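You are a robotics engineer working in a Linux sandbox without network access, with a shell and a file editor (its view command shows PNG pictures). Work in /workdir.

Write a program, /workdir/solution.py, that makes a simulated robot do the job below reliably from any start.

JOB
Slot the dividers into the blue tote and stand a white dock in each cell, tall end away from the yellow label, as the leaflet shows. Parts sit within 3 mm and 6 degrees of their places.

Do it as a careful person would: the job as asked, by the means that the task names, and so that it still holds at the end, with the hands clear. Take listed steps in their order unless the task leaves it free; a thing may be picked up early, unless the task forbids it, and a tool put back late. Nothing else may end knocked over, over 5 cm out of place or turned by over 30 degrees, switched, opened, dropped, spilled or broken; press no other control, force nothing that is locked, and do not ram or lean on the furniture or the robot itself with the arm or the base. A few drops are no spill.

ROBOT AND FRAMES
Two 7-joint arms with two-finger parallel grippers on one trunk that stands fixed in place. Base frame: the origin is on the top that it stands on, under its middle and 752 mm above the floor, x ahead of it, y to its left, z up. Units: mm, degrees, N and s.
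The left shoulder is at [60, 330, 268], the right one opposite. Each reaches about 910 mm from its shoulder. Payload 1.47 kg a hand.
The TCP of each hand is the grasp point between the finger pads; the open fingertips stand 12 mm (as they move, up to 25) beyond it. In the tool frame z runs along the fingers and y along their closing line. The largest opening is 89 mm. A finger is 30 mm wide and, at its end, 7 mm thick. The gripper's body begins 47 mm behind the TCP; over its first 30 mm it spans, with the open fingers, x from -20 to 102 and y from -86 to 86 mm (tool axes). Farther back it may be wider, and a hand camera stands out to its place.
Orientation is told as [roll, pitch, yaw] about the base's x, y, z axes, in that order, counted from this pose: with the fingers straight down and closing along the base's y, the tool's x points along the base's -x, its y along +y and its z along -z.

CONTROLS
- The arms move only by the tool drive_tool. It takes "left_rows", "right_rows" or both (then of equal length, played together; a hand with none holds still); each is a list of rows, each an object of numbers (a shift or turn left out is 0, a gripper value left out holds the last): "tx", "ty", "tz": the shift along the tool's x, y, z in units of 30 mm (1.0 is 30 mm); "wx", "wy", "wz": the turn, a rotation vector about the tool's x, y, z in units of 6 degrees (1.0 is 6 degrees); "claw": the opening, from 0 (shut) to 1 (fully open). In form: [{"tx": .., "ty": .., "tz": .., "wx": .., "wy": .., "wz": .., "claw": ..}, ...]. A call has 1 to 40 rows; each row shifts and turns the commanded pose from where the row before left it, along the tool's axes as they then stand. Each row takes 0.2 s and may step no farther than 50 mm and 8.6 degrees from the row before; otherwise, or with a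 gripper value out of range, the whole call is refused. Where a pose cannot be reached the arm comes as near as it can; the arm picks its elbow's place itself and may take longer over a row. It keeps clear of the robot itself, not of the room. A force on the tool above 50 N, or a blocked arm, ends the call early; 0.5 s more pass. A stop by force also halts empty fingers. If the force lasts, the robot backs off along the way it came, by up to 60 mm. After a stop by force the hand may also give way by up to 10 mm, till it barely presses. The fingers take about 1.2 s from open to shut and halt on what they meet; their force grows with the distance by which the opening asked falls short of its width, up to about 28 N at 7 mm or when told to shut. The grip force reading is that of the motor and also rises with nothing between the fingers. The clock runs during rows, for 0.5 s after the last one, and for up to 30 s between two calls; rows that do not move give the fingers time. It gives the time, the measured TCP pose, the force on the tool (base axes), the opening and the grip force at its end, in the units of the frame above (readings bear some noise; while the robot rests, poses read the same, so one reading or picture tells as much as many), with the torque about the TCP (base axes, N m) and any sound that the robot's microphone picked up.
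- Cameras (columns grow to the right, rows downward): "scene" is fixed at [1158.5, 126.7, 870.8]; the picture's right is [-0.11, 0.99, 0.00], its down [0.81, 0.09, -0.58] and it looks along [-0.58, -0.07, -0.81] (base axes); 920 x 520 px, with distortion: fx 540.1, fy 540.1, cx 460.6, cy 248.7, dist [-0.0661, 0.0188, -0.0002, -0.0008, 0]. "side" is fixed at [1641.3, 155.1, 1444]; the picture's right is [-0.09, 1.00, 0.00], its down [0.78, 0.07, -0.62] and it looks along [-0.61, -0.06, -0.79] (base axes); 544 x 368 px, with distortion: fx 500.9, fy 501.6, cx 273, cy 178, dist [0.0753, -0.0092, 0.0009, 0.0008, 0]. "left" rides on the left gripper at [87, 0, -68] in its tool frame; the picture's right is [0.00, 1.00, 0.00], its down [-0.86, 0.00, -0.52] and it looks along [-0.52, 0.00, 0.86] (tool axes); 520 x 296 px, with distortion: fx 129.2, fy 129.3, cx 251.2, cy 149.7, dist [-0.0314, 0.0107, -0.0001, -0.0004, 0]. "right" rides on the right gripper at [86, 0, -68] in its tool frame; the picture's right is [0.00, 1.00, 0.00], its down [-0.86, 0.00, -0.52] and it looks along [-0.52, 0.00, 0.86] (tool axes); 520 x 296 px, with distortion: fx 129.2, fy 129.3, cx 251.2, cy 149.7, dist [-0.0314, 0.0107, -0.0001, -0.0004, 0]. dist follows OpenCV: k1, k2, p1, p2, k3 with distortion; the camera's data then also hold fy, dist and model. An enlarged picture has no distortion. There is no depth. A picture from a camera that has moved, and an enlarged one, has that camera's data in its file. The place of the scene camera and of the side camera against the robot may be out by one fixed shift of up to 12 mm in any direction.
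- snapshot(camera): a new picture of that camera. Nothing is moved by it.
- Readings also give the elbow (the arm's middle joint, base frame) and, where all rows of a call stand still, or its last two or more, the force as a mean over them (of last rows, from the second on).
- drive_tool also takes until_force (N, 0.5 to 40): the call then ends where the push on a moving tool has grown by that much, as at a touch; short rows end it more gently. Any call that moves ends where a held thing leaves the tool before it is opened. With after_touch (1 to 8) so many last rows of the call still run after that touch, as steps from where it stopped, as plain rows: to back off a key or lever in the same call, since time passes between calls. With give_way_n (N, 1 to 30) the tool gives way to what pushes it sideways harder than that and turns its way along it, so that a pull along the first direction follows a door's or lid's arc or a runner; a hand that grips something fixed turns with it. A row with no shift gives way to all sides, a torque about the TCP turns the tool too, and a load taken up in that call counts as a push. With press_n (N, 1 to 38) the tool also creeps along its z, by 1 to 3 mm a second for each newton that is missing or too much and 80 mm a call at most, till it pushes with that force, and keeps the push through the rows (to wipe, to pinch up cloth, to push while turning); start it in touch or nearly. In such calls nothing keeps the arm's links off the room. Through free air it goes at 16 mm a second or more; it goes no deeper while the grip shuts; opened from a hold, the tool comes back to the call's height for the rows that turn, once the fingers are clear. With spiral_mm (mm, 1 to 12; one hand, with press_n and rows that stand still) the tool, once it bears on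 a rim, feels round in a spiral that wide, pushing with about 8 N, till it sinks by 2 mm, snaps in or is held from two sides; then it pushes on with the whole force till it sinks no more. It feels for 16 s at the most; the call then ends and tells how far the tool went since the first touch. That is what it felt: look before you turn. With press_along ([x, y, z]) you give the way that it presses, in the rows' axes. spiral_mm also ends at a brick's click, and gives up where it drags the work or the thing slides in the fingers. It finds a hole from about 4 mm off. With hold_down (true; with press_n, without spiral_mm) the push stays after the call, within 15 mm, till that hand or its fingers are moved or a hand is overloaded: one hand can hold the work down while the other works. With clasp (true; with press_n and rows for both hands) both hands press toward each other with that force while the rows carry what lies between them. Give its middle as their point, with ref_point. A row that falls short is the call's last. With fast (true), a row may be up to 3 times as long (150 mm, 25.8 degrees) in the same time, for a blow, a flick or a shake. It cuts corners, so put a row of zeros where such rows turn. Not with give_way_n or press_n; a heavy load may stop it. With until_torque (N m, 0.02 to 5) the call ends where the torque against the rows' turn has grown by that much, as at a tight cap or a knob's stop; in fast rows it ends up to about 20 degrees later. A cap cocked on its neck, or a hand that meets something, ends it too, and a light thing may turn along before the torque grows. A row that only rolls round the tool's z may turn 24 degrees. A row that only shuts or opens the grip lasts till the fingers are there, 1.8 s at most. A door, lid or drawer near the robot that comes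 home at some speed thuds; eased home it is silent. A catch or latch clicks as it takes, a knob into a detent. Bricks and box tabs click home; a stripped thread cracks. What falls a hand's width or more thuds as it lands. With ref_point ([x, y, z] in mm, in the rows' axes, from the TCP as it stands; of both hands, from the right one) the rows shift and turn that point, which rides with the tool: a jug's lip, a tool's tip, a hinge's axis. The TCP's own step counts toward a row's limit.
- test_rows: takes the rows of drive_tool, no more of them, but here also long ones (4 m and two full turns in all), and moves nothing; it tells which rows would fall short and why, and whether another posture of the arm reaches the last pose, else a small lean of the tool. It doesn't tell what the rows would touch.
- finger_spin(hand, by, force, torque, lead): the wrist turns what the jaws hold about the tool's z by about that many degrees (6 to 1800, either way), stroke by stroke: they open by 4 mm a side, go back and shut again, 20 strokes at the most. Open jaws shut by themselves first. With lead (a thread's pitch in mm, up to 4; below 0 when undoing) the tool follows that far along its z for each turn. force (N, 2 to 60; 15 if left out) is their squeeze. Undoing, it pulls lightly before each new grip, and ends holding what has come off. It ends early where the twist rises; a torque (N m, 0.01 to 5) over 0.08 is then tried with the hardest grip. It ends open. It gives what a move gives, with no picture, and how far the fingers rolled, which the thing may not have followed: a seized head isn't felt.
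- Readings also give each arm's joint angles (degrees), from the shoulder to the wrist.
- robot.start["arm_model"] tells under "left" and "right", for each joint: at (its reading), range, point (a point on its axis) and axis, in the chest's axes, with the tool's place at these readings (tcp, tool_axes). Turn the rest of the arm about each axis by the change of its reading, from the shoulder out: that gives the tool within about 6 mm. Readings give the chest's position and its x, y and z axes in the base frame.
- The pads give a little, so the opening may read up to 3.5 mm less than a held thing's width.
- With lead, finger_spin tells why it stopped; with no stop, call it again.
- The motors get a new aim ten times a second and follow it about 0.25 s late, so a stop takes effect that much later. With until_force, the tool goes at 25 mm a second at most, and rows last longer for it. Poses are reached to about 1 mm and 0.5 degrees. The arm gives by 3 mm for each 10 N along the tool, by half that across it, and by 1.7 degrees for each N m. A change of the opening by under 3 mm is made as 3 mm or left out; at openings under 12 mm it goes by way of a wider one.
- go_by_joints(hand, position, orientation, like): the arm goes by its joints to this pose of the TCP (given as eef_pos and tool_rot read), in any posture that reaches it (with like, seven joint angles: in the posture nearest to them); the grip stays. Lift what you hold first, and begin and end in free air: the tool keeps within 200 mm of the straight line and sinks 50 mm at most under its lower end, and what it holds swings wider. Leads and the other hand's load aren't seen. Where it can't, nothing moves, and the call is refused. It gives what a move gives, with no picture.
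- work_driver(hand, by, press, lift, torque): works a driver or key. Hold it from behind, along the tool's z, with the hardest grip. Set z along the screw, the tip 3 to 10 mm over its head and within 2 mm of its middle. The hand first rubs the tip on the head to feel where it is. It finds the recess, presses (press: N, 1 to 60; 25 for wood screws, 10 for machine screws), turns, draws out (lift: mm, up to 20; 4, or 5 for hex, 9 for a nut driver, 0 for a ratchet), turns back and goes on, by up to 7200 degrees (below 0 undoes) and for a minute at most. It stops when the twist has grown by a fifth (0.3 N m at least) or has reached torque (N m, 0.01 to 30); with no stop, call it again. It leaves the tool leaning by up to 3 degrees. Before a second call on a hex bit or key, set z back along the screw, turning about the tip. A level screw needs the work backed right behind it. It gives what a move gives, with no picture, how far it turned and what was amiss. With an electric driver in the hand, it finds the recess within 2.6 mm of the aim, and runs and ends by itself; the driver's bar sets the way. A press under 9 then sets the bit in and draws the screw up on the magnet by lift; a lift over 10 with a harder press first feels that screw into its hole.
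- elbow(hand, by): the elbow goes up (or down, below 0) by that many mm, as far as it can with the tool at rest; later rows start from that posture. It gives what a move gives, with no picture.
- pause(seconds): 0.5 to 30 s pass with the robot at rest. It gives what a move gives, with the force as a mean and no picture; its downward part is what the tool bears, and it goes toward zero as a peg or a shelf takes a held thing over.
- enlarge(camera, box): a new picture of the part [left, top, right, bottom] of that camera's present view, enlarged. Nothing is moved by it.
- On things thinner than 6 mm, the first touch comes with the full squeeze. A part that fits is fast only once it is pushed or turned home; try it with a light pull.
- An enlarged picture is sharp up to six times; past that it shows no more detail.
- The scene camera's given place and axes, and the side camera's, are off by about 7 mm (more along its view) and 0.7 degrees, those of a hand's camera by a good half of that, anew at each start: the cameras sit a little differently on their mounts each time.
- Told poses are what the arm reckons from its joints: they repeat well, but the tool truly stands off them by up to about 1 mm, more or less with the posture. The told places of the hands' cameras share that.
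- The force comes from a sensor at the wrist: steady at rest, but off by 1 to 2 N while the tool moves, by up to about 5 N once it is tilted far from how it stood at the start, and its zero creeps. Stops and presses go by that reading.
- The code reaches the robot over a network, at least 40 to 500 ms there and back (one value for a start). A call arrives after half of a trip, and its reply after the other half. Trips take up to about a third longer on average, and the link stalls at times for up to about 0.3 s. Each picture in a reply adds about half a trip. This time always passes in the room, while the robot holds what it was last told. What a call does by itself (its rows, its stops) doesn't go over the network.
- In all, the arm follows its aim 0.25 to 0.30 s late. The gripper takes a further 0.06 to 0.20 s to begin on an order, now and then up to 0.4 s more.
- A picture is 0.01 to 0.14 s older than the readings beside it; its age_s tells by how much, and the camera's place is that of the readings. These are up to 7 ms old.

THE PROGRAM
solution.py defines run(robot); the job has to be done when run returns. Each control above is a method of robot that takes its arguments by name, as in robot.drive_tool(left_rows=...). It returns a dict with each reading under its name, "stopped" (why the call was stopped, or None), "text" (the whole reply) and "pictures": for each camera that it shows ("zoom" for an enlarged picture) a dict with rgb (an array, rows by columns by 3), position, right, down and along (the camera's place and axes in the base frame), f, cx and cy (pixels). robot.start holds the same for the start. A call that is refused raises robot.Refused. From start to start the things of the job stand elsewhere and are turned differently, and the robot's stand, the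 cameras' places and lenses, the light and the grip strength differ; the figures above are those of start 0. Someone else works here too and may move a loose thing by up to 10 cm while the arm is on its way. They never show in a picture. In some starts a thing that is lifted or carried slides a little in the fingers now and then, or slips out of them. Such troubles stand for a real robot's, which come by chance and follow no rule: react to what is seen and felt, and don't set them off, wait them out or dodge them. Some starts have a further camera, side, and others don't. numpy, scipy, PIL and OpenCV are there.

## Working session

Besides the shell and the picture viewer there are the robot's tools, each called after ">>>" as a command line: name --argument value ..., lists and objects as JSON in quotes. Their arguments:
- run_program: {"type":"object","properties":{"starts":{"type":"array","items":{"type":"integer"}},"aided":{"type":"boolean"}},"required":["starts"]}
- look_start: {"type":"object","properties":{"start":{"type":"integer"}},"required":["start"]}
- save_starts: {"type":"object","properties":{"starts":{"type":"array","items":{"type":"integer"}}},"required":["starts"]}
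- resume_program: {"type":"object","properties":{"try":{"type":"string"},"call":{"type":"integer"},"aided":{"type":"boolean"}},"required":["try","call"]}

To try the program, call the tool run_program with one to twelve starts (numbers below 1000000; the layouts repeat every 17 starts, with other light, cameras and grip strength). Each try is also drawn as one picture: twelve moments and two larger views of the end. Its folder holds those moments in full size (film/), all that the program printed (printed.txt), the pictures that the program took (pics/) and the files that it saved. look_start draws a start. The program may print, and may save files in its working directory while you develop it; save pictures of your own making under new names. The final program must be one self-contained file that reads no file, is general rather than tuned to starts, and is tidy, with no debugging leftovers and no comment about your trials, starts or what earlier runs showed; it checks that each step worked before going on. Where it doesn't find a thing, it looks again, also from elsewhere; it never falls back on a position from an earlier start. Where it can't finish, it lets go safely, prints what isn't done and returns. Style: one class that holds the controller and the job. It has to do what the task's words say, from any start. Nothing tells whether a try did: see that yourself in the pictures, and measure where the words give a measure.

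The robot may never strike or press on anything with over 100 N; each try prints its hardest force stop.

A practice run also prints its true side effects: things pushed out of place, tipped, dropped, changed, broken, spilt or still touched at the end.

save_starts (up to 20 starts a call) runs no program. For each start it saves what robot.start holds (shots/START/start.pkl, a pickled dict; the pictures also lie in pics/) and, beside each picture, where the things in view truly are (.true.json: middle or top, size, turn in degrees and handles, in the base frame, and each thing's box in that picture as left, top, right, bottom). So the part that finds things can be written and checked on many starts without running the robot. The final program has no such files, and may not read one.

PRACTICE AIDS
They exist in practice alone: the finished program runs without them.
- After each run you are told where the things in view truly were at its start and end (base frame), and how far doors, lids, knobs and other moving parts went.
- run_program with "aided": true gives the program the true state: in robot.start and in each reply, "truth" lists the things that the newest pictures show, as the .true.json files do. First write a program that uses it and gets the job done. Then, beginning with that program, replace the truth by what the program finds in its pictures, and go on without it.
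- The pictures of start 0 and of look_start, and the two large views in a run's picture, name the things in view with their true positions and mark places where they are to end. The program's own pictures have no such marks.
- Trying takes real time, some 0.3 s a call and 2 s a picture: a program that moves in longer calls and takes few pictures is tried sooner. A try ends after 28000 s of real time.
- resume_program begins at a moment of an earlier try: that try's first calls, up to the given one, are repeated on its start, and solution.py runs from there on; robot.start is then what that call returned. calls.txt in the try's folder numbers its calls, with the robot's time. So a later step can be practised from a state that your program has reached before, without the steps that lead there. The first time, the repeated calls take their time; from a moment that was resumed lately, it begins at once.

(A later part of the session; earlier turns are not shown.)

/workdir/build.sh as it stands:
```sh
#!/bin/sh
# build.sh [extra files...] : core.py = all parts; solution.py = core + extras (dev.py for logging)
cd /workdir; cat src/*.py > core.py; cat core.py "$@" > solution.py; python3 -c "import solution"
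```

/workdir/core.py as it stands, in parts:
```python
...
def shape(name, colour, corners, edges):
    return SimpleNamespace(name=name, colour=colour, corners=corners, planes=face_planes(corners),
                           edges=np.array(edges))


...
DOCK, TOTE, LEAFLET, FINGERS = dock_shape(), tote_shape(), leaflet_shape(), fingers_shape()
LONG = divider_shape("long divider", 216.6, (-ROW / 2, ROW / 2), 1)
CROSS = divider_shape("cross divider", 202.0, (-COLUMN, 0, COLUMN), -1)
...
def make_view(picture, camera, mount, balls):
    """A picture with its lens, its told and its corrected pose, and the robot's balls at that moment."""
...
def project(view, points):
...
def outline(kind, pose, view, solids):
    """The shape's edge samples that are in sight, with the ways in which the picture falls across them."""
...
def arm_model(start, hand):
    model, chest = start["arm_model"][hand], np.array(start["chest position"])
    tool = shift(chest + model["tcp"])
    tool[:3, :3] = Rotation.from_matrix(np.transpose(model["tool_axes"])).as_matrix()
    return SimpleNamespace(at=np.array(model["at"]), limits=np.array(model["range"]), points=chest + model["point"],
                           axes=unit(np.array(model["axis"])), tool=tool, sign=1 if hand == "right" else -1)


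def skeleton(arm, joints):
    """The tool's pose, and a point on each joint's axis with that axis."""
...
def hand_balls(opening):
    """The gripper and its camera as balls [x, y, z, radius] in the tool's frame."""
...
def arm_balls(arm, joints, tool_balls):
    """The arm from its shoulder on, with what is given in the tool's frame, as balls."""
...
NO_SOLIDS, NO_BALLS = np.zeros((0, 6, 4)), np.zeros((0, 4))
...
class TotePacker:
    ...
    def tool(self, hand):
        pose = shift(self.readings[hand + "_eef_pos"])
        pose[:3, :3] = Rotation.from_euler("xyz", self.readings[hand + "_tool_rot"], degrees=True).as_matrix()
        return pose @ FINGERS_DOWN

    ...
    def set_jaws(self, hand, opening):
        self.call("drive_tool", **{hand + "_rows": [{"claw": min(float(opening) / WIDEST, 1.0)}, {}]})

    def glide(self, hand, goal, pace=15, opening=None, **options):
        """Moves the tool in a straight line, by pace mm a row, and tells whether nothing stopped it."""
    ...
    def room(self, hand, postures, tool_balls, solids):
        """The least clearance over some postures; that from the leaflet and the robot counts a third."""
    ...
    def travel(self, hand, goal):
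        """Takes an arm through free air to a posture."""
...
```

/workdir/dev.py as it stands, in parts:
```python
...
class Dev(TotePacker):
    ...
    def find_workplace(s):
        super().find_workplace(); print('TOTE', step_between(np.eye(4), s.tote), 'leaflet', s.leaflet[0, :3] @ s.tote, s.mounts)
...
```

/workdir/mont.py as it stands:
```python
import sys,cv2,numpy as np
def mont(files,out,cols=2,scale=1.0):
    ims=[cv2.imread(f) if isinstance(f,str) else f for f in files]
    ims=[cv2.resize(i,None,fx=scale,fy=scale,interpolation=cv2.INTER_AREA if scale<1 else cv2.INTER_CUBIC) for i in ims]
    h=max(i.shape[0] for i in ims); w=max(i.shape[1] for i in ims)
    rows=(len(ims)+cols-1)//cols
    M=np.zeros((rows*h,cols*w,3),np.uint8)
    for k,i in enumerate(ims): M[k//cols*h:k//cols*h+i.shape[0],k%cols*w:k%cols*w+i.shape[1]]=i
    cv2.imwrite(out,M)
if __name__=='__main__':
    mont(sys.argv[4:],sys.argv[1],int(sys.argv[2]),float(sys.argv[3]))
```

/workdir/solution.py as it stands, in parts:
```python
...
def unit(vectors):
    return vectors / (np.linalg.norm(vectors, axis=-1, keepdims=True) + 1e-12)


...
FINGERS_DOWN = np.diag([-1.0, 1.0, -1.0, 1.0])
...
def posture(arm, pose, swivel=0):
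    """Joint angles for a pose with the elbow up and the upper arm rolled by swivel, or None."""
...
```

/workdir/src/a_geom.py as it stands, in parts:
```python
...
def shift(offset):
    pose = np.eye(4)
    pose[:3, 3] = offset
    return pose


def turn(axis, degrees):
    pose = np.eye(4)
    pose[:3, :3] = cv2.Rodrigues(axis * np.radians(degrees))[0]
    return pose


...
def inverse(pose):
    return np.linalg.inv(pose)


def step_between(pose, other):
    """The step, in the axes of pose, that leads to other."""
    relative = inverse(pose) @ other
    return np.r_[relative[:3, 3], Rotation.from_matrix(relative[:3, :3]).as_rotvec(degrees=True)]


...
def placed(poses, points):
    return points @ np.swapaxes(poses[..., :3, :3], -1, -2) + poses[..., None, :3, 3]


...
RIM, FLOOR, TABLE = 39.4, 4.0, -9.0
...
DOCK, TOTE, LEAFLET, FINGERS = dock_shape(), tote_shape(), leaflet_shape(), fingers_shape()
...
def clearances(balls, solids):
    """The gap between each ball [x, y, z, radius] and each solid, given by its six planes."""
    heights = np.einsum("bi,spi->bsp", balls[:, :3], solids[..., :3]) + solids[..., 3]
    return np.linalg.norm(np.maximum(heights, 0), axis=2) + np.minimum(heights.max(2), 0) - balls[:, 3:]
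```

>>> run_program --starts '[0]' --aided true

```text
start 0: the program ran to its end; ended at 412 s after 300 calls; force stops 1, the hardest at 148 N; side effects: none; picture: runs/009_start0/film.png
truly, at the start (base frame, mm): long divider middle [318.0, 38.0, 24.0], turned 38.0 degrees; long divider middle [295.0, 68.0, 24.0], turned 38.0 degrees; long divider middle [271.0, 98.0, 24.0], turned 38.0 degrees; cross divider middle [695.0, 335.0, 24.0], turned 38.0 degrees; cross divider middle [671.0, 365.0, 24.0], turned 38.0 degrees; white charging dock middle [472.0, -39.0, 31.0], turned 43.0 degrees; white charging dock middle [410.0, -89.0, 31.0], turned 38.0 degrees; white charging dock middle [353.0, -134.0, 31.0], turned 42.0 degrees; white charging dock middle [417.0, 30.0, 31.0], turned 42.0 degrees; white charging dock middle [357.0, -18.0, 31.0], turned 40.0 degrees; white charging dock middle [306.0, -55.0, 31.0], turned 34.0 degrees; white charging dock middle [788.0, 116.0, 27.0], turned -122.0 degrees; white charging dock middle [829.0, 196.0, 31.0], turned 180.0 degrees; white charging dock middle [893.0, 266.0, 31.0], turned 12.0 degrees; white charging dock middle [680.0, 237.0, 31.0], turned 42.0 degrees; white charging dock middle [739.0, 284.0, 31.0], turned 36.0 degrees
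truly, at the end (base frame, mm): long divider middle [320.0, 34.0, 34.0], turned 38.0 degrees; long divider middle [281.0, 85.0, 16.0], turned 38.0 degrees; long divider middle [270.0, 98.0, 24.0], turned 38.0 degrees; cross divider middle [695.0, 335.0, 24.0], turned 38.0 degrees; cross divider middle [671.0, 365.0, 24.0], turned 38.0 degrees; white charging dock middle [472.0, -39.0, 31.0], turned 43.0 degrees; white charging dock middle [410.0, -89.0, 31.0], turned 38.0 degrees; white charging dock middle [353.0, -133.0, 31.0], turned 42.0 degrees; white charging dock middle [417.0, 30.0, 31.0], turned 42.0 degrees; white charging dock middle [270.0, -54.0, 31.0], turned 52.0 degrees; white charging dock middle [243.0, -96.0, 27.0], turned 52.0 degrees; white charging dock middle [788.0, 116.0, 27.0], turned -122.0 degrees; white charging dock middle [829.0, 196.0, 31.0], turned 180.0 degrees; white charging dock middle [893.0, 266.0, 31.0], turned 12.0 degrees; white charging dock middle [680.0, 237.0, 31.0], turned 42.0 degrees; white charging dock middle [739.0, 284.0, 31.0], turned 36.0 degrees
```

```bash
cd /workdir && cut -c1-210 runs/009_start0/log.txt | head -70
```

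```text
    anchor left fingers True [ 1.4  2.4 -7.2  0.1  0.  -0.1] 0.65 [0]
    anchor right fingers True [ 0.6  4.  -3.7  0.2 -0.  -0.2] 0.51 [1]
    anchor left fingers True [-0.2  0.2 -0.1 -0.   0.   0. ] 0.78 [2]
    anchor left fingers True [-0.1 -0.4  0.2  0.   0.  -0. ] 0.74 [3]
    anchor scene tote True [-35.9  -2.3 -20.8  -0.2   0.2   0.1] 0.54 [4]
    anchor side tote True [-18.2   8.1 -13.1  -0.5   0.1  -0.4] 0.54 [5]
TOTE [545.4 136.1   6.7   0.    0.   38.1] leaflet [[  -1.    -0.1   -0.  -197.1]
 [   1.     0.1    0.  -220.9]
 [   0.1   -0.9    0.5  175.7]] {'scene': array([-15.4, -10.8,  33.7,   0.1,  -0.3,   0. ]), 'right': array([ 3.9,  1.4, -3.5, -0. , -0.1, -0.3]), 'left': array([ 2.2,  2.8, -6.7,  0.1, -0. , -0.1]), 'side': ar
SURVEY 22 [-250.   10.    0.] (False,) real 29
  adopt long divider 0.57 [-253.    63.9   16.    -0.1   -1.9   -0.6] ERR [-13.5   0.8  -1.3] yaw -0.5 tilt 2/0
  adopt long divider 0.56 [-242.3  136.9   19.4 -175.9    5.4  -10.8] ERR [-2.9 -2.4  2.1] yaw -3.6 tilt 172/0
  adopt long divider 0.55 [-250.   100.1   17.     4.8   -1.5   -0.6] ERR [-11.   -0.8  -0.3] yaw -0.6 tilt 5/0
  adopt dock 0.49 [-243.7  -96.4   14.9   -0.2   -2.5   -1. ] ERR [ 1.7 -2.7 -9.4] yaw -0.9 tilt 2/0
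  adopt dock 0.49 [-162.9   -4.    15.4    2.9   -0.9    4.1] ERR [ 3.6  0.3 -8.9] yaw 0.2 tilt 3/0
  adopt dock 0.48 [-241.6   -7.1   16.3   -4.9   -1.4    0.3] ERR [ 1.8 -2.  -8. ] yaw -1.5 tilt 5/0
  adopt dock 0.48 [-161.5  -97.5   16.2   -2.1   -3.9    3.7] ERR [ 4.3 -5.  -8.2] yaw -1.1 tilt 4/0
  adopt dock 0.46 [-307.4   -4.8   15.6   -5.7    0.3   -3.4] ERR [-1.1 -2.1 -8.7] yaw 0.7 tilt 6/0
  adopt dock 0.42 [-320.1  -97.3   18.2   -4.     3.1    3.7] ERR [-2.  -3.4 -6.1] yaw -0.3 tilt 5/0
  adopt cross divider 0.40 [-303.4  145.7    5.1    5.7   -1.2   -0.6] ERR [-543.5   43.1  -12.2] yaw -0.6 tilt 6/180
  other long divider 0.50 [-212.1  139.1   15.     4.5    0.9    0.4]
  other cross divider 0.50 [-232.8   62.    17.5    0.4 -179.2   -7.5]
SURVEY 33 [250.  10.   0.] (False,) real 50
  adopt cross divider 0.52 [239.9 103.1  12.9   5.5  -0.3  -0.1] ERR [-0.2  0.5 -4.4] yaw -0.0 tilt 5/180
  adopt dock 0.40 [320.4  -3.6  25.3   0.6   0.1   0.7] ERR [76.8 -0.6  1. ] yaw 2.8 tilt 1/0
  adopt dock 0.40 [168.   -3.3  25.6   2.2   4.3   2.3] ERR [-0.2  0.3  1.3] yaw -1.5 tilt 5/0
  adopt dock 0.38 [ 259.8 -126.6   24.7   -0.5    3.   140.2] ERR [-0.4  1.3  0.4] yaw -1.7 tilt 2/0
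  adopt dock 0.37 [243.6  -3.6  25.    1.2   1.2  -2. ] ERR [-0.  -0.5  0.6] yaw 0.1 tilt 2/0
  other cross divider 0.51 [240.   64.7  13.5   5.5  -0.4  -0.1]
  other cross divider 0.51 [240.   64.7  13.5   5.5  -0.4  -0.1]
SURVEY 43 [   0. -110.    0.] (False,) real 70
  forget dock [-161.5  -97.5   16.2   -2.1   -3.9    3.7]
  forget dock [168.   -3.3  25.6   2.2   4.3   2.3]
  adopt dock 0.49 [149.8  -4.4  26.8   4.7   4.4   0.9] ERR [-18.4  -0.7   2.5] yaw -2.8 tilt 6/0
  other dock 0.28 [ -17.9 -121.3   18.     8.    -7.9   89.9]
  other dock 0.27 [132.2  14.2  19.9 -15.3  -7.6 -96.9]
SURVEY 51 [  0. 130.  -0.] (False,) real 82
  other dock 0.27 [ 70.  216.9  29.8  11.4 -12.   85.8]
  other dock 0.26 [ 63.2 220.4  24.9  24.5  -4.3  83.8]
SURVEY 60 [-330. -110.    0.] (False,) real 94
  adopt dock 0.40 [-174.4   -6.6   31.4    4.4    0.9    1.5] ERR [-7.9 -2.3  7.1] yaw -2.3 tilt 4/0
  other dock 0.39 [-331.5    4.1   11.1    2.9    3.3   -6.9]
  other dock 0.30 [-163.6  -82.4   21.1   -0.8   31.7 -174.9]
SURVEY 70 [-330.  130.    0.] (False,) real 109
  forget cross divider [-303.4  145.7    5.1    5.7   -1.2   -0.6]
  other cross divider 0.45 [-278.5  139.3   16.2    0.2    0.1    0.2]
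  other cross divider 0.44 [-280.2   63.    18.     0.1   -0.2    0.1]
SURVEY 80 [ 330. -110.   -0.] (False,) real 126
  stop 82 go_by_joints stopped (left hand): the arm was blocked (upper arm on somet
Setback: the left arm fell short of its goal.
SURVEY 82 [287.3 -93.4 241. ] (False,) real 133
  adopt cross divider 0.58 [240.6  64.4  14.3   4.8   0.6   0.4] ERR [ 0.1  0.2 -3. ] yaw 0.5 tilt 5/180
  adopt dock 0.37 [ 178.6 -163.6   24.1   -1.7    5.4 -159.7] ERR [0.1 2.  3.8] yaw 0.3 tilt 4/10
  adopt dock 0.35 [ 356.1 -112.7   20.4    1.9   -1.1  -27.7] ERR [ 2.4 -0.4 -3.9] yaw -1.6 tilt 2/0
  other cross divider 0.57 [189.2  64.9  16.4  -0.9   0.3   0.2]
  other cross divider 0.51 [ 189.1   64.1   14.9 -175.1   -0.3    0.5]
PICK 90 long divider left cost -2.0 0.0 0.0 [-250.   100.1   17.     4.8   -1.5   -0.6] -> [51.4 -0.  21.  90. ] lean 5 w 2.4 t 179.3 real 145
  fit 403 pick long divider 0.54 moved [0.5 2.2 0.2 4.5 0.3 0.5] ERR [-10.4   1.4   0.1] yaw -0.0 tilt 9/0
  opening 2.3
    anchor left tote True [-0.4 -0.4  0.   0.1  0.  -0.1] 0.67 [35]
  fit 404 line_up long divider 0.22 moved [-9.3  0.7 12.  -0.9 -4.8 -0. ] ERR [ -1.6 -18.1  14.1] yaw 0.3 tilt 6/4
    anchor left tote True [-0.4 -0.8  0.3  0.1  0.1 -0.1] 0.66 [39]
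  fit 405 line_up long divider 0.24 moved [-0.9 -0.1  7.1  0.6 -9.8  0. ] ERR [ -1.3 -19.6  18.2] yaw 0.1 tilt 9/2
    anchor left tote True [-0.7 -1.   0.2  0.   0.  -0.1] 0.62 [43]
  fit 406 line_up long divider 0.41 moved [ 0.4  1.1 12.1  0.8 -3.7  1.2] ERR [ -2.2 -16.7  28.4] yaw 1.1 tilt 4/7
  stop 117 drive_tool stopped in row 2 (left hand): the force on the tool changed  [-0.7  0.5  1.1]
  lower False [-0.2  0.5 45.7] opening 2.3 [-0.9 -1.   3.8]
    anchor left tote True [-1.1 -0.7  0.1 -0.   0.  -0. ] 0.59 [47]
  fit 407 line_up long divider 0.34 moved [ 0.2  0.3 -0.4  0.5 -9.1 -0. ] ERR [ -3.2 -14.1  25.9] yaw 1.1 tilt 9/10
    anchor left tote True [-0.9 -0.  -0.   0.   0.  -0.1] 0.65 [51]
```

View /workdir/runs/009_start0/film.png

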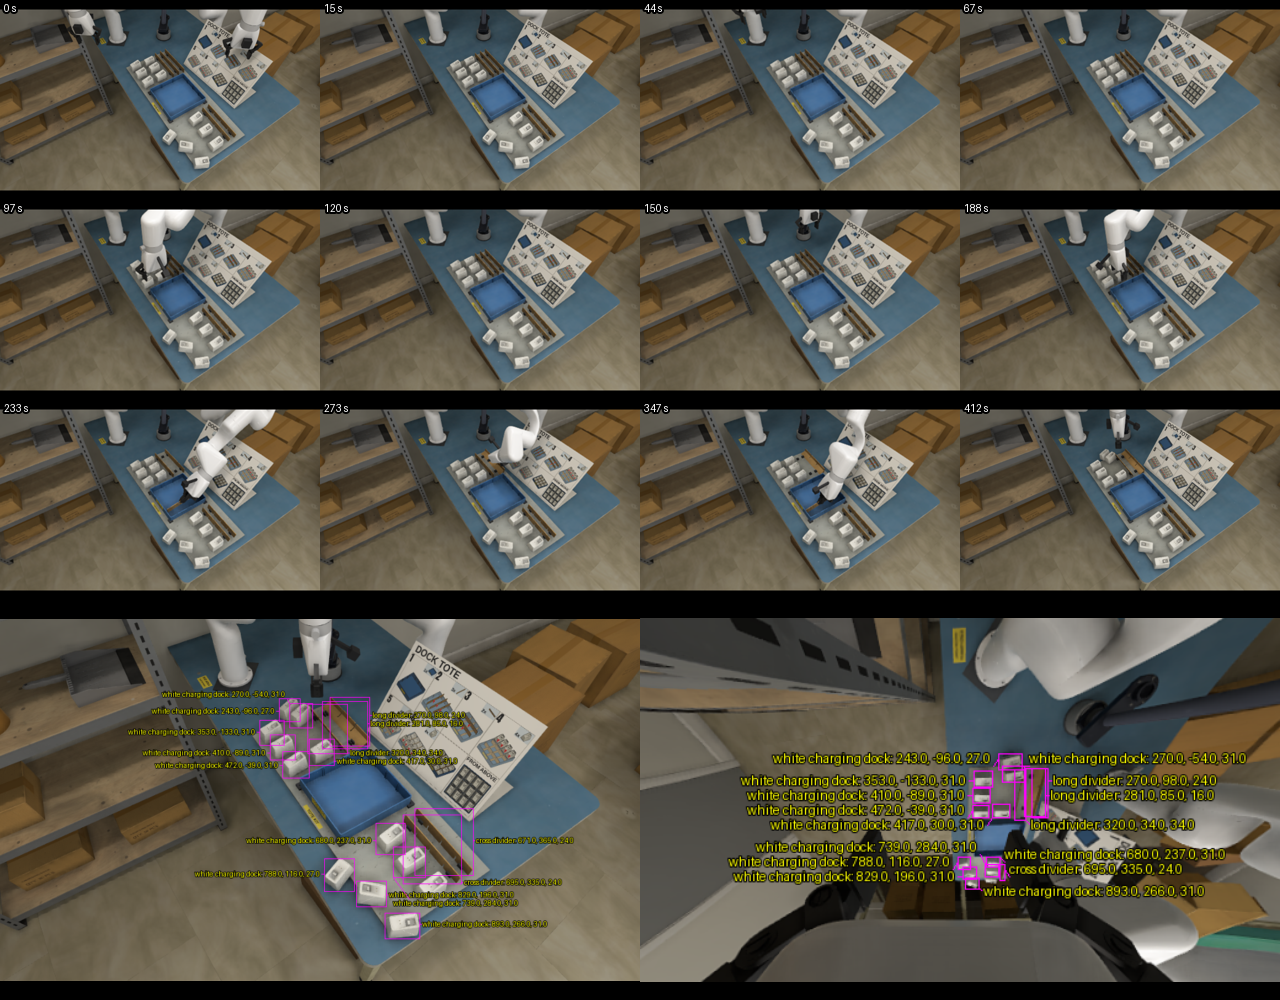

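```bash
cd /workdir && grep -n -E "stop|Setback|PICK|REFUSED|like off|END|Error|lower" runs/009_start0/log.txt | cut -c1-200; grep -E "^ *(79|80|81|82|83)\b" runs/009_start0/calls.txt | cut -c1-600; ls runs/009_start0 runs/009_start0/pics | head -20
```

```text
49:  stop 82 go_by_joints stopped (left hand): the arm was blocked (upper arm on somet
50:Setback: the left arm fell short of its goal.
57:PICK 90 long divider left cost -2.0 0.0 0.0 [-250.   100.1   17.     4.8   -1.5   -0.6] -> [51.4 -0.  21.  90. ] lean 5 w 2.4 t 179.3 real 145
66:  stop 117 drive_tool stopped in row 2 (left hand): the force on the tool changed  [-0.7  0.5  1.1]
67:  lower False [-0.2  0.5 45.7] opening 2.3 [-0.9 -1.   3.8]
74:  stop 135 drive_tool stopped in row 2 (left hand): the force on the tool changed  [-0.7  0.5  1. ]
75:  lower False [ 3.  -2.3 46.6] opening 2.3 [ 0.  -1.   2.8]
78:  stop 142 drive_tool stopped in row 2 (left hand): the force on the tool passed i [-7.6  1.9  3.8]
81:  stop 147 drive_tool stopped in row 2 (left hand): the arm was blocked (upper arm [-1.9  1.3  3.5]
84:  stop 153 drive_tool stopped in row 2 (left hand): the force on the tool changed  [0.  0.7 0.6]
85:  stop 154 drive_tool stopped in row 3 (left hand): the arm was blocked (forearm o [-0.8  0.6  0.2]
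86:  lower False [  1.4 -14.8  53.8] opening 2.3 [-0.8  0.6  0.2]
93:  stop 174 drive_tool stopped in row 8 (left hand): the force on the tool changed  [-0.6  0.5  0.5]
94:  lower False [ 0.3  0.4 49. ] opening 2.3 [-0.3  0.5  0.3]
98:Setback: a long divider did not stay as it was put.
105:PICK 189 long divider left cost -2.0 0.0 0.0 [-253.    63.9   16.    -0.1   -1.9   -0.6] -> [51.4 -0.  21.  90. ] lean 2 w 2.4 t 284.2 real 320
114:  stop 215 drive_tool stopped in row 4 (left hand): the force on the tool changed  [-0.3  0.2  0.4]
115:  lower False [ 0.8  0.3 42.9] opening 2.3 [-0.5  0.3  0.4]
122:  stop 233 drive_tool stopped in row 3 (left hand): the force on the tool changed  [ 0.7 -0.3  2. ]
123:  lower False [ 0.9 -0.6 47. ] opening 2.3 [-0.7  0.5  7.3]
130:  stop 251 drive_tool stopped in row 3 (left hand): the force on the tool changed  [-0.5  0.4  0.4]
131:  lower False [ 1.5 -0.7 43.8] opening 2.3 [-0.9  0.6  0.5]
138:  stop 271 drive_tool stopped in row 16 (left hand): the force on the tool changed [-1.   0.2  1.2]
139:  lower False [-0.2 -0.1 52. ] opening 2.3 [-0.7  0.1  0.1]
143:Setback: a long divider did not stay as it was put.
176:ValueError: zero-size array to reduction operation maximum which has no identity
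177:END calls 300 t 410.6 real 495
79 156.9 s enlarge
80 157.3 s enlarge
81 165.5 s go_by_joints
82 170.0 s go_by_joints
83 171.8 s go_by_joints
runs/009_start0:
calls.txt
film
film.png
log.pkl
log.txt
pics
printed.txt
solution.py

runs/009_start0/pics:
000_left.json
000_left.png
000_right.json
000_right.png
000_scene.json
000_scene.png
000_side.json
000_side.png
003_zoom.json
```

```bash
cd /workdir && cat > dv.py <<'EOF'
"""offline helpers for dev logs"""
from core import *
import pickle,sys,glob,time
from mont import mont
np.set_printoptions(precision=1,suppress=True,linewidth=200)
K={k.name:k for k in (DOCK,LONG,CROSS,TOTE)}
def load(run):
    rec,vs=pickle.load(open(glob.glob(f'runs/{run}/log.pkl')[0],'rb'))
    class V(dict):
        def __missing__(s,i):
            d=dict(vs[i]); d['rgb']=cv2.imdecode(d['rgb'],1).astype(np.float32); d['cache']={}; s[i]=SimpleNamespace(**d); return s[i]
    return rec,V()
def draw(v,items=(),sc=1,gamma=0.8):
    im=cv2.resize((255*(v.rgb[:,:,::-1]/255)**gamma).astype(np.uint8),None,fx=sc,fy=sc,interpolation=cv2.INTER_CUBIC)
    for kind,pose,solids,col in items:
        for p in outline(kind,pose,v,solids).pixels: cv2.circle(im,tuple(int(x) for x in ((p+.5)*sc-.5).round()),1,col,-1)
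    return im
def show(rec,V,ids,cols=3,w=520,out='v/a.png',only=None):
    ims=[]
    for i in ids:
        r=rec[i]
        for k in r['views'][:only]: ims.append(draw(V[k],[(K[r['kind']],r['out'],r['solids'],(0,0,255))],w/V[k].rgb.shape[1])[:int(w*.6)])
    mont(ims,out,cols,1)
if __name__=='__main__':
    rec,V=load(sys.argv[1]); show(rec,V,[int(i) for i in sys.argv[3:]],int(sys.argv[2]))
EOF
python3 - <<'EOF'
from dv import *
rec,V=load('009_start0')
print([(r['n'],r['views']) for i,r in enumerate(rec) if i==0 or r['views']!=rec[i-1]['views']][:9])
mont([draw(V[k],sc=520/V[k].rgb.shape[1])[:300] for k in (0,1,4,6,7,8,10,11,12)],'v/a.png',3,1)
EOF
grep TOTE runs/009_start0/log.txt -A3 | cut -c1-300
```

```text
[(33, [6, 7, 8, 9]), (43, [10, 11, 12, 13]), (51, [14, 15, 16, 17]), (60, [18, 19, 20, 21]), (70, [22, 23, 24, 25]), (80, [26, 27, 28, 29]), (90, [30, 31, 32, 33]), (94, [34]), (105, [36, 37, 38])]
TOTE [545.4 136.1   6.7   0.    0.   38.1] leaflet [[  -1.    -0.1   -0.  -197.1]
 [   1.     0.1    0.  -220.9]
 [   0.1   -0.9    0.5  175.7]] {'scene': array([-15.4, -10.8,  33.7,   0.1,  -0.3,   0. ]), 'right': array([ 3.9,  1.4, -3.5, -0. , -0.1, -0.3]), 'left': array([ 2.2,  2.8, -6.7,  0.1, -0. , -0.1]), 'side': array([  1.2, -14.6,  22.4,  -0.2,  -0.1,   0.6])}
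SURVEY 22 [-250.   10.    0.] (False,) real 29
```

View /workdir/v/a.png

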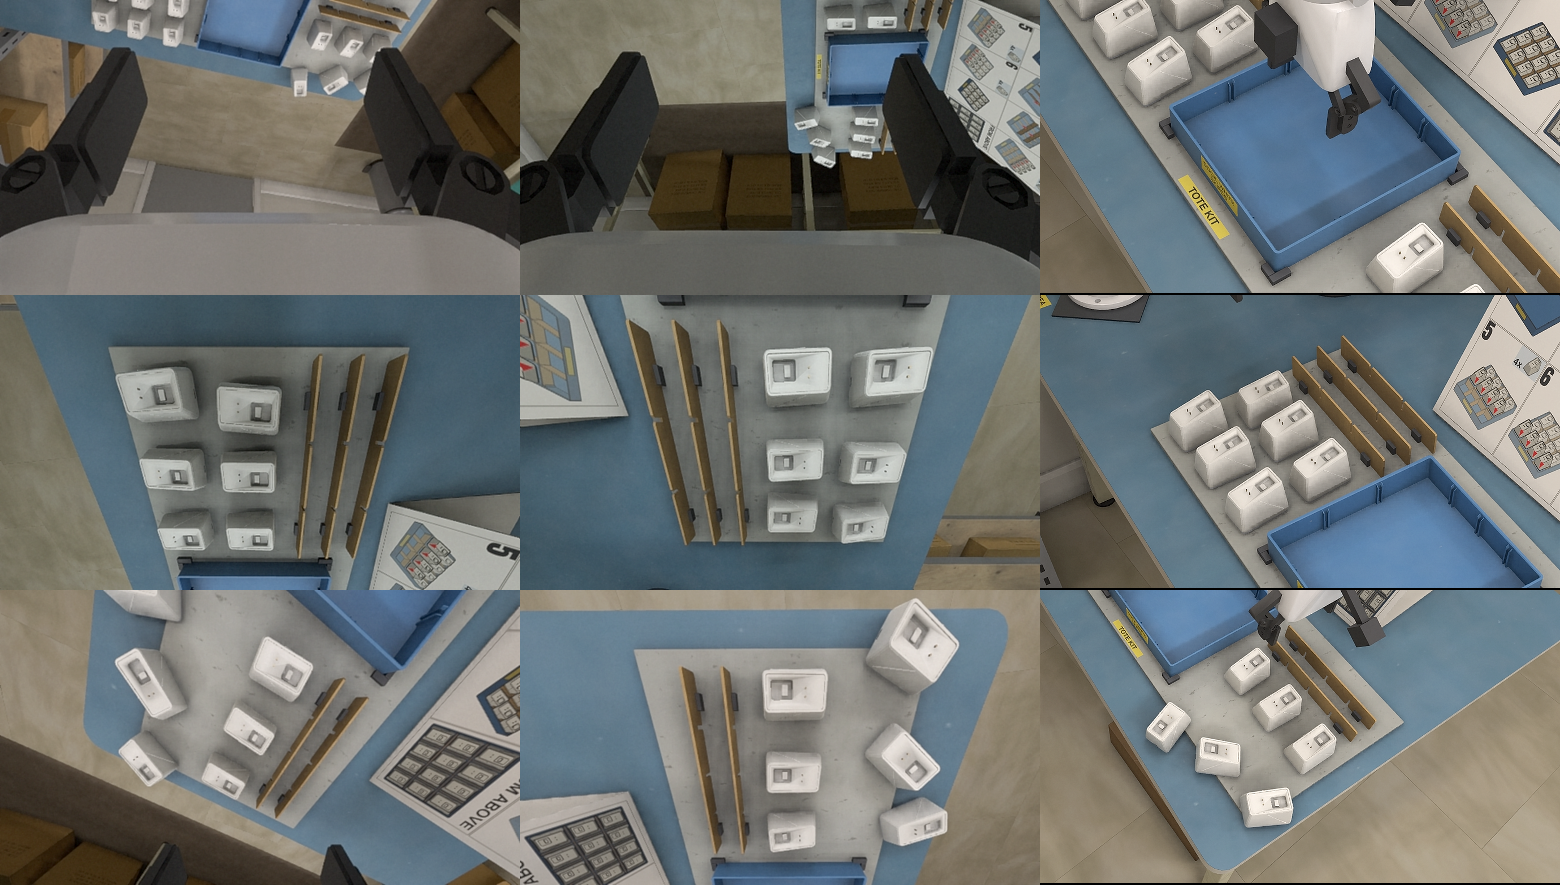

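```bash
cd /workdir && cat > x1.py <<'EOF'

def run(robot):
    sys.stdout = open('log.txt', 'w', buffering=1)
    print(robot.start['text'][:400]); print(list(robot.start))
    P={c:robot.snapshot(camera=c)['pictures'][c] for c in ('scene','side','left','right')}
    Z=[robot.enlarge(camera='side',box=[240,0,400,108])['pictures']['zoom'],robot.enlarge(camera='right',box=[330,20,519,128])['pictures']['zoom'],robot.enlarge(camera='scene',box=[500,0,700,113])['pictures']['zoom']]
    pickle.dump((robot.start,P,Z),open('x.pkl','wb')); sys.stdout = sys.__stdout__
EOF
./build.sh dev.py x1.py
```

```text
(no output)
```

>>> resume_program --try "009_start0" --call 82

```text
start 0: the program ran to its end; ended at 173 s after 7 calls; force stops 0; side effects: packed tote leaflet is still touched; picture: runs/010_start0/film.png
truly, at the start (base frame, mm): long divider middle [318.0, 38.0, 24.0], turned 38.0 degrees; long divider middle [295.0, 68.0, 24.0], turned 38.0 degrees; long divider middle [271.0, 98.0, 24.0], turned 38.0 degrees; cross divider middle [695.0, 335.0, 24.0], turned 38.0 degrees; cross divider middle [671.0, 365.0, 24.0], turned 38.0 degrees; white charging dock middle [472.0, -39.0, 31.0], turned 43.0 degrees; white charging dock middle [410.0, -89.0, 31.0], turned 38.0 degrees; white charging dock middle [353.0, -134.0, 31.0], turned 42.0 degrees; white charging dock middle [417.0, 30.0, 31.0], turned 42.0 degrees; white charging dock middle [357.0, -18.0, 31.0], turned 40.0 degrees; white charging dock middle [306.0, -55.0, 31.0], turned 34.0 degrees; white charging dock middle [788.0, 116.0, 27.0], turned -122.0 degrees; white charging dock middle [829.0, 196.0, 31.0], turned 180.0 degrees; white charging dock middle [893.0, 266.0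, 31.0], turned 12.0 degrees; white charging dock middle [680.0, 237.0, 31.0], turned 42.0 degrees; white charging dock middle [739.0, 284.0, 31.0], turned 36.0 degrees
truly, at the end (base frame, mm): long divider middle [318.0, 38.0, 24.0], turned 38.0 degrees; long divider middle [295.0, 68.0, 24.0], turned 38.0 degrees; long divider middle [271.0, 98.0, 24.0], turned 38.0 degrees; cross divider middle [695.0, 335.0, 24.0], turned 38.0 degrees; cross divider middle [671.0, 365.0, 24.0], turned 38.0 degrees; white charging dock middle [472.0, -39.0, 31.0], turned 43.0 degrees; white charging dock middle [410.0, -89.0, 31.0], turned 38.0 degrees; white charging dock middle [353.0, -134.0, 31.0], turned 42.0 degrees; white charging dock middle [417.0, 30.0, 31.0], turned 42.0 degrees; white charging dock middle [357.0, -18.0, 31.0], turned 40.0 degrees; white charging dock middle [306.0, -55.0, 31.0], turned 34.0 degrees; white charging dock middle [788.0, 116.0, 27.0], turned -122.0 degrees; white charging dock middle [829.0, 196.0, 31.0], turned 180.0 degrees; white charging dock middle [893.0, 266.0, 31.0], turned 12.0 degrees; white charging dock middle [680.0, 237.0, 31.0], turned 42.0 degrees; white charging dock middle [739.0, 284.0, 31.0], turned 36.0 degrees
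```

```bash
cd /workdir && head -c 900 runs/010_start0/log.txt; python3 - <<'EOF'
from dv import *
st,P,Zs=pickle.load(open('runs/010_start0/x.pkl','rb')); s0=pickle.load(open('shots/0/start.pkl','rb'))
a=arm_model(s0,'left'); q=np.array(st['left_joint angles']); print(q, st['left_eef_pos'],st['left_elbow'])
F=shift([545.4,136.1,6.7])@turn(Z,38.1); Lf=F@shift([7.5,208.5,TABLE])@turn(Z,5.4)
B=arm_balls(a,q,hand_balls(88.9)); print(clearances(B,(LEAFLET.planes@inverse(Lf))[None])[:17,0])
print(placed(inverse(Lf),skeleton(a,q)[1]))
M={'scene':[-15.4,-10.8,33.7,.1,-.3,0],'right':[3.9,1.4,-3.5,0,-.1,-.3],'left':[2.2,2.8,-6.7,.1,0,-.1],'side':[1.2,-14.6,22.4,-.2,-.1,.6]}
ims=[]
for c,p in (('side',P['side']),('right',P['right']),('left',P['left']),('side',Zs[0]),('right',Zs[1]),('scene',Zs[2])):
    v=make_view(p,c,M[c],NO_BALLS); sc=600/v.rgb.shape[1]; im=draw(v,[(LEAFLET,Lf,NO_SOLIDS,(0,255,0))],sc)
    for b in B[:17]:
        d=(b[:3]-v.pose[:3,3])@v.pose[:3,2]
        if d>100: cv2.circle(im,tuple(int(x) for x in project(v,b[:3])*sc),int(b[3]*v.focal[0]/d*sc),(0,0,255),1)
    ims.append(im)
mont(ims,'v/a.png',3,1)
EOF
```

```text
t: 170.0
left_eef_pos: [829.2, 239.8, 247.5]
left_tool_rot: [-0.8, -20.2, 8.8]
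left_wrist_force: [-0.2, 0.6, 0.1]
left_wrist_torque: [-0.08, -0.03, -0.04]
left_opening: 88.9
left_finger_force: 0.0
left_joint angles: [6.6, 58.6, 5.1, 31.4, -10.1, 70.6, -161.1]
left_elbow: [335.2, 293.9, 376.1]
right_eef_pos: [300.0, -330.0, 517.9]
right_tool_rot: [0.1, -0.2, 35.2]
right_wrist_force: [0.2, -0.1, -0.
['stopped', 'text', 't', 'left_eef_pos', 'left_tool_rot', 'left_wrist_force', 'left_wrist_torque', 'left_opening', 'left_finger_force', 'left_joint angles', 'left_elbow', 'right_eef_pos', 'right_tool_rot', 'right_wrist_force', 'right_wrist_torque', 'right_opening', 'right_finger_force', 'right_joint angles', 'right_elbow', 'the left upper arm leant on something, up to 55 N', 'chest position', 'chest axes', 'hardest press of base, trunk or arm so far', 'stops so far', 'stopped (left hand)', 'pic[   6.6   58.6    5.1   31.4  -10.1   70.6 -161.1] [829.2, 239.8, 247.5] [335.2, 293.9, 376.1]
[ 99.8  72.8  50.7  37.4  36.7  48.3  64.6  77.2 100.2 126.3 166.7 207.2 247.8 286.4 314.8 343.9 365.2]
[[-245.7  268.   270.4]
 [-245.7  268.   270.4]
 [ -85.3   76.2  423. ]
 [ -71.3   52.3  378.4]
 [ 140.6 -216.6  456.3]
 [ 140.6 -216.6  456.3]
 [ 208.8 -295.4  390.6]]
```

View /workdir/v/a.png

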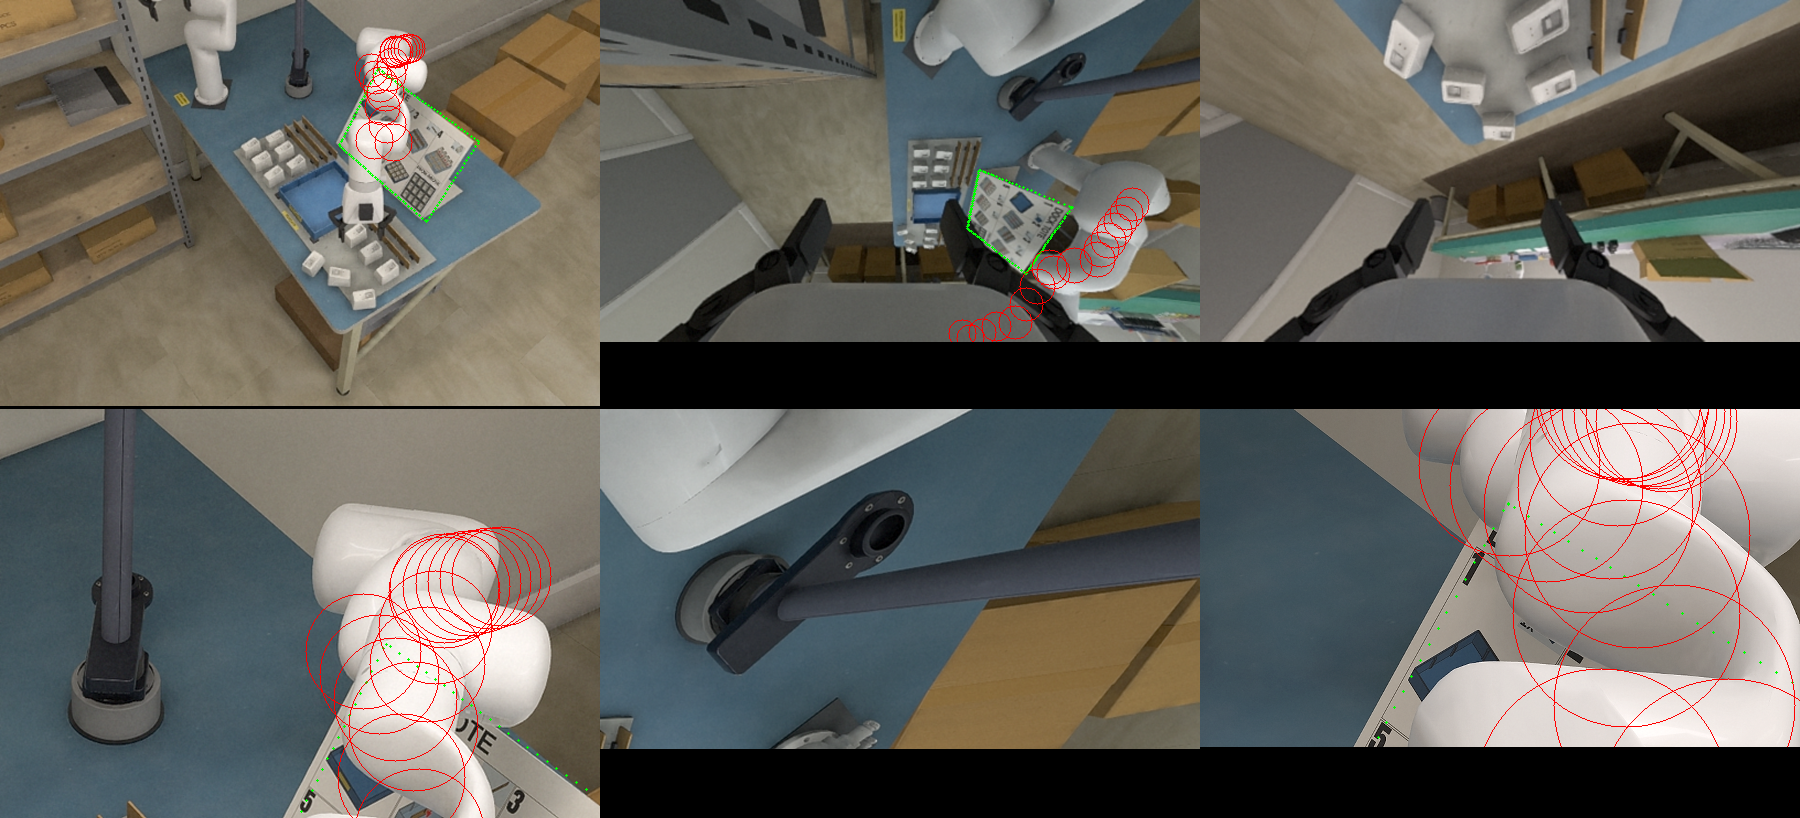

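```bash
cd /workdir && python3 - <<'EOF'
import pickle
s0=pickle.load(open('shots/0/start.pkl','rb'))
open('x1.py','w').write('''
S0=%r
def aim(eye,point,off=5):
    d=unit(point-eye); yaw=np.degrees(np.arctan2(d[1],d[0])); el=np.degrees(np.arccos(-d[2]))
    return shift(eye)@turn(Z,yaw)@turn(Y,-(el-31-off))@FINGERS_DOWN@shift([-87,0,68])
def go(robot,h,pose):
    a=arm_model(S0,h); q=next((q for q in (posture(a,pose,s) for s in (0,20,-20)) if q is not None),None)
    if q is None: print('none'); return None
    ang=Rotation.from_matrix((pose@FINGERS_DOWN)[:3,:3]).as_euler('xyz',degrees=True)
    r=robot.go_by_joints(hand=h,position=pose[:3,3].tolist(),orientation=ang.tolist(),like=q.tolist()); print(r['stopped'],r[h+'_joint angles']); return r
def run(robot):
    sys.stdout = open('log.txt', 'w', buffering=1); out=[]
    C=np.array([190,310,290.])
    for eye in ((300,-150,450),(120,-110,300),(330,-60,270),(520,60,250),(200,0,600)):
        r=go(robot,'right',aim(np.array(eye,float),C))
        if r: out.append((r,robot.enlarge(camera='right',box=[140,95,360,220])['pictures']['zoom']))
    pickle.dump(out,open('x.pkl','wb')); sys.stdout = sys.__stdout__
'''%{k:s0[k] for k in ('arm_model','chest position')})
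EOF
./build.sh dev.py x1.py; python3 - <<'EOF'
from solution import *
a=arm_model(S0,'right')
for eye in ((300,-150,450),(120,-110,300),(330,-60,270),(520,60,250),(200,0,600)):
    p=aim(np.array(eye,float),np.array([190,310,290.])); q=[posture(a,p,s) for s in (0,20,-20)]; print(p[:3,3],q[0],q[1]); 
    q=[x for x in q if x is not None]
    if q: B=arm_balls(a,q[0],hand_balls(88.9)); print((np.linalg.norm(B[:,:2],axis=1)-B[:,3]).min())
EOF
```

```text
[274.3 -42.7 444.8] [ 32.1 -34.8   0.  121.9  33.6  81.7 107.1] [ -2.4 -38.1  20.  119.9  47.7  94.3  95. ]
213.74958944752703
[137.6  -4.6 327.9] [ 75.5 -70.5   0.  172.7   9.3  25.5 168.6] [ 55.3 -72.9  20.  169.6  49.3  35.9 141.3]
53.4626401716919
[293.   37.7 305.7] [ 34.6 -20.2   0.  139.5  65.   63.8  70.8] [ 11.2 -21.6  20.  138.8  70.1  71.   68.1]
227.33522651760222
[438.1 122.  290.5] [ 29.6  36.6   0.   70.5  53.5 100.1  63.1] [17.  37.7 20.  71.6 43.5 94.5 67.1]
236.73339417137055
[196.9  96.5 546.5] [ 70.2   2.    0.   62.    3.5 107.6 159.6] [ 51.2   2.2  20.   61.9   2.6 107.6 160.2]
83.29836541627404
```

>>> resume_program --try "009_start0" --call 82

```text
start 0: the program ran to its end; ended at 184 s after 10 calls; force stops 0; side effects: packed tote leaflet is still touched; picture: runs/011_start0/film.png
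truly, at the start (base frame, mm): long divider middle [318.0, 38.0, 24.0], turned 38.0 degrees; long divider middle [295.0, 68.0, 24.0], turned 38.0 degrees; long divider middle [271.0, 98.0, 24.0], turned 38.0 degrees; cross divider middle [695.0, 335.0, 24.0], turned 38.0 degrees; cross divider middle [671.0, 365.0, 24.0], turned 38.0 degrees; white charging dock middle [472.0, -39.0, 31.0], turned 43.0 degrees; white charging dock middle [410.0, -89.0, 31.0], turned 38.0 degrees; white charging dock middle [353.0, -134.0, 31.0], turned 42.0 degrees; white charging dock middle [417.0, 30.0, 31.0], turned 42.0 degrees; white charging dock middle [357.0, -18.0, 31.0], turned 40.0 degrees; white charging dock middle [306.0, -55.0, 31.0], turned 34.0 degrees; white charging dock middle [788.0, 116.0, 27.0], turned -122.0 degrees; white charging dock middle [829.0, 196.0, 31.0], turned 180.0 degrees; white charging dock middle [893.0, 266.0, 31.0], turned 12.0 degrees; white charging dock middle [680.0, 237.0, 31.0], turned 42.0 degrees; white charging dock middle [739.0, 284.0, 31.0], turned 36.0 degrees
truly, at the end (base frame, mm): long divider middle [318.0, 38.0, 24.0], turned 38.0 degrees; long divider middle [295.0, 68.0, 24.0], turned 38.0 degrees; long divider middle [271.0, 98.0, 24.0], turned 38.0 degrees; cross divider middle [695.0, 335.0, 24.0], turned 38.0 degrees; cross divider middle [671.0, 365.0, 24.0], turned 38.0 degrees; white charging dock middle [472.0, -39.0, 31.0], turned 43.0 degrees; white charging dock middle [410.0, -89.0, 31.0], turned 38.0 degrees; white charging dock middle [353.0, -134.0, 31.0], turned 42.0 degrees; white charging dock middle [417.0, 30.0, 31.0], turned 42.0 degrees; white charging dock middle [357.0, -18.0, 31.0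], turned 40.0 degrees; white charging dock middle [306.0, -55.0, 31.0], turned 34.0 degrees; white charging dock middle [788.0, 116.0, 27.0], turned -122.0 degrees; white charging dock middle [829.0, 196.0, 31.0], turned 180.0 degrees; white charging dock middle [893.0, 266.0, 31.0], turned 12.0 degrees; white charging dock middle [680.0, 237.0, 31.0], turned 42.0 degrees; white charging dock middle [739.0, 284.0, 31.0], turned 36.0 degrees
```

```bash
cd /workdir && cat runs/011_start0/log.txt; rm -f v/a.png; python3 - <<'EOF'
from dv import *
O=pickle.load(open('runs/011_start0/x.pkl','rb')); s0=pickle.load(open('shots/0/start.pkl','rb'))
a=arm_model(s0,'left'); F=shift([545.4,136.1,6.7])@turn(Z,38.1); Lf=F@shift([7.5,208.5,TABLE])@turn(Z,5.4)
ims=[]
for r,p in O:
    q=np.array(r['left_joint angles']); _,P,A=skeleton(a,q)
    v=make_view(p,'right',[3.9,1.4,-3.5,0,-.1,-.3],NO_BALLS); sc=1.15; im=draw(v,[(LEAFLET,Lf,NO_SOLIDS,(0,255,0))],sc)
    cv2.polylines(im,[(project(v,P)*sc).astype(np.int32)],False,(0,0,255),1)
    for j in (1,3): cv2.polylines(im,[(project(v,np.array([P[j],P[j]+100*A[j]]))*sc).astype(np.int32)],False,(255,0,0),1)
    ims.append(im[::-1,::-1].copy())
mont(ims,'v/a.png',3,1)
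EOF
```

```text
None [31.1, -34.7, 0.6, 121.8, 34.1, 82.2, 106.6]
stopped (right hand): the arm was blocked (forearm on something outside); the commanded pose is now the measured one [66.3, -66.0, 4.7, 166.3, 19.8, 33.0, 156.4]
None [34.0, -20.3, 0.5, 139.5, 65.2, 63.9, 71.1]
None [29.7, 36.5, -0.1, 70.6, 53.4, 100.1, 63.0]
None [68.2, 1.9, 2.3, 62.0, 3.2, 107.4, 160.0]
```

View /workdir/v/a.png

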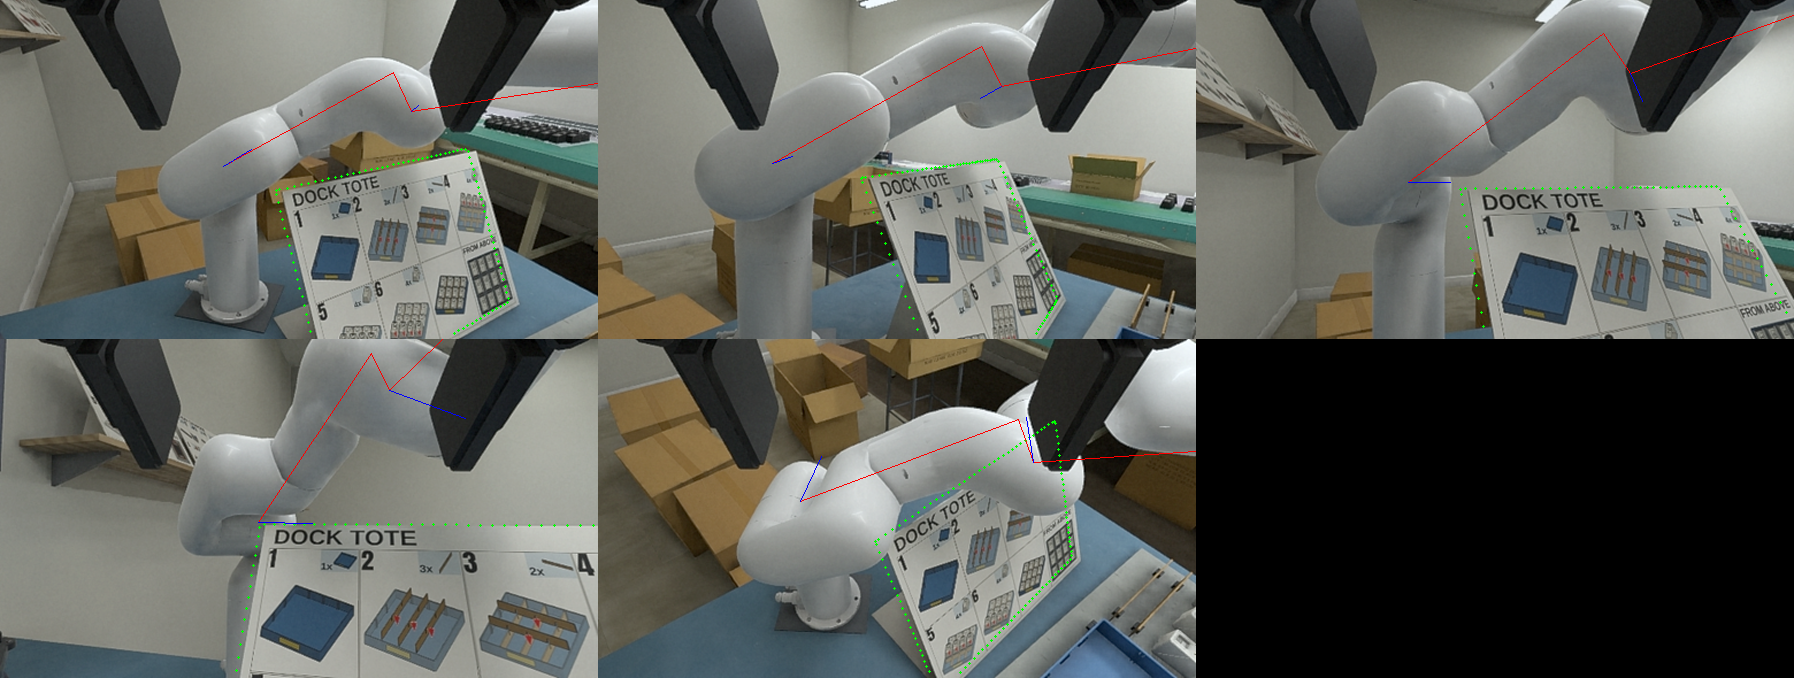

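```bash
cd /workdir
cat > x1.py <<'EOF'

def run(robot):
    sys.stdout = open('log.txt', 'w', buffering=1); d=Dev(robot)
    d.find_workplace(); Lf=d.tote@shift([17,208.5,TABLE])@turn(Z,5.4); h='left'; d.set_jaws(h,0)
    for x,y in ((0,-10),(0,20),(0,75),(0,120),(0,145),(0,160),(0,175),(0,190),(0,205),(0,225),(0,260),(200,150),(225,150),(240,150)):
        p=Lf@shift([x,y,345])@FINGERS_DOWN; q=posture(d.arms[h],p)
        d.travel(h,q); ok=d.glide(h,shift(-170*Z)@p,pace=4.5,until_force=3)
        print('PROBE',x,y,ok,step_between(Lf,d.tool(h))[:3]-[0,0,24.3],d.readings['stopped']); d.glide(h,p)
    sys.stdout = sys.__stdout__
EOF
./build.sh dev.py x1.py
```

```text
(no output)
```

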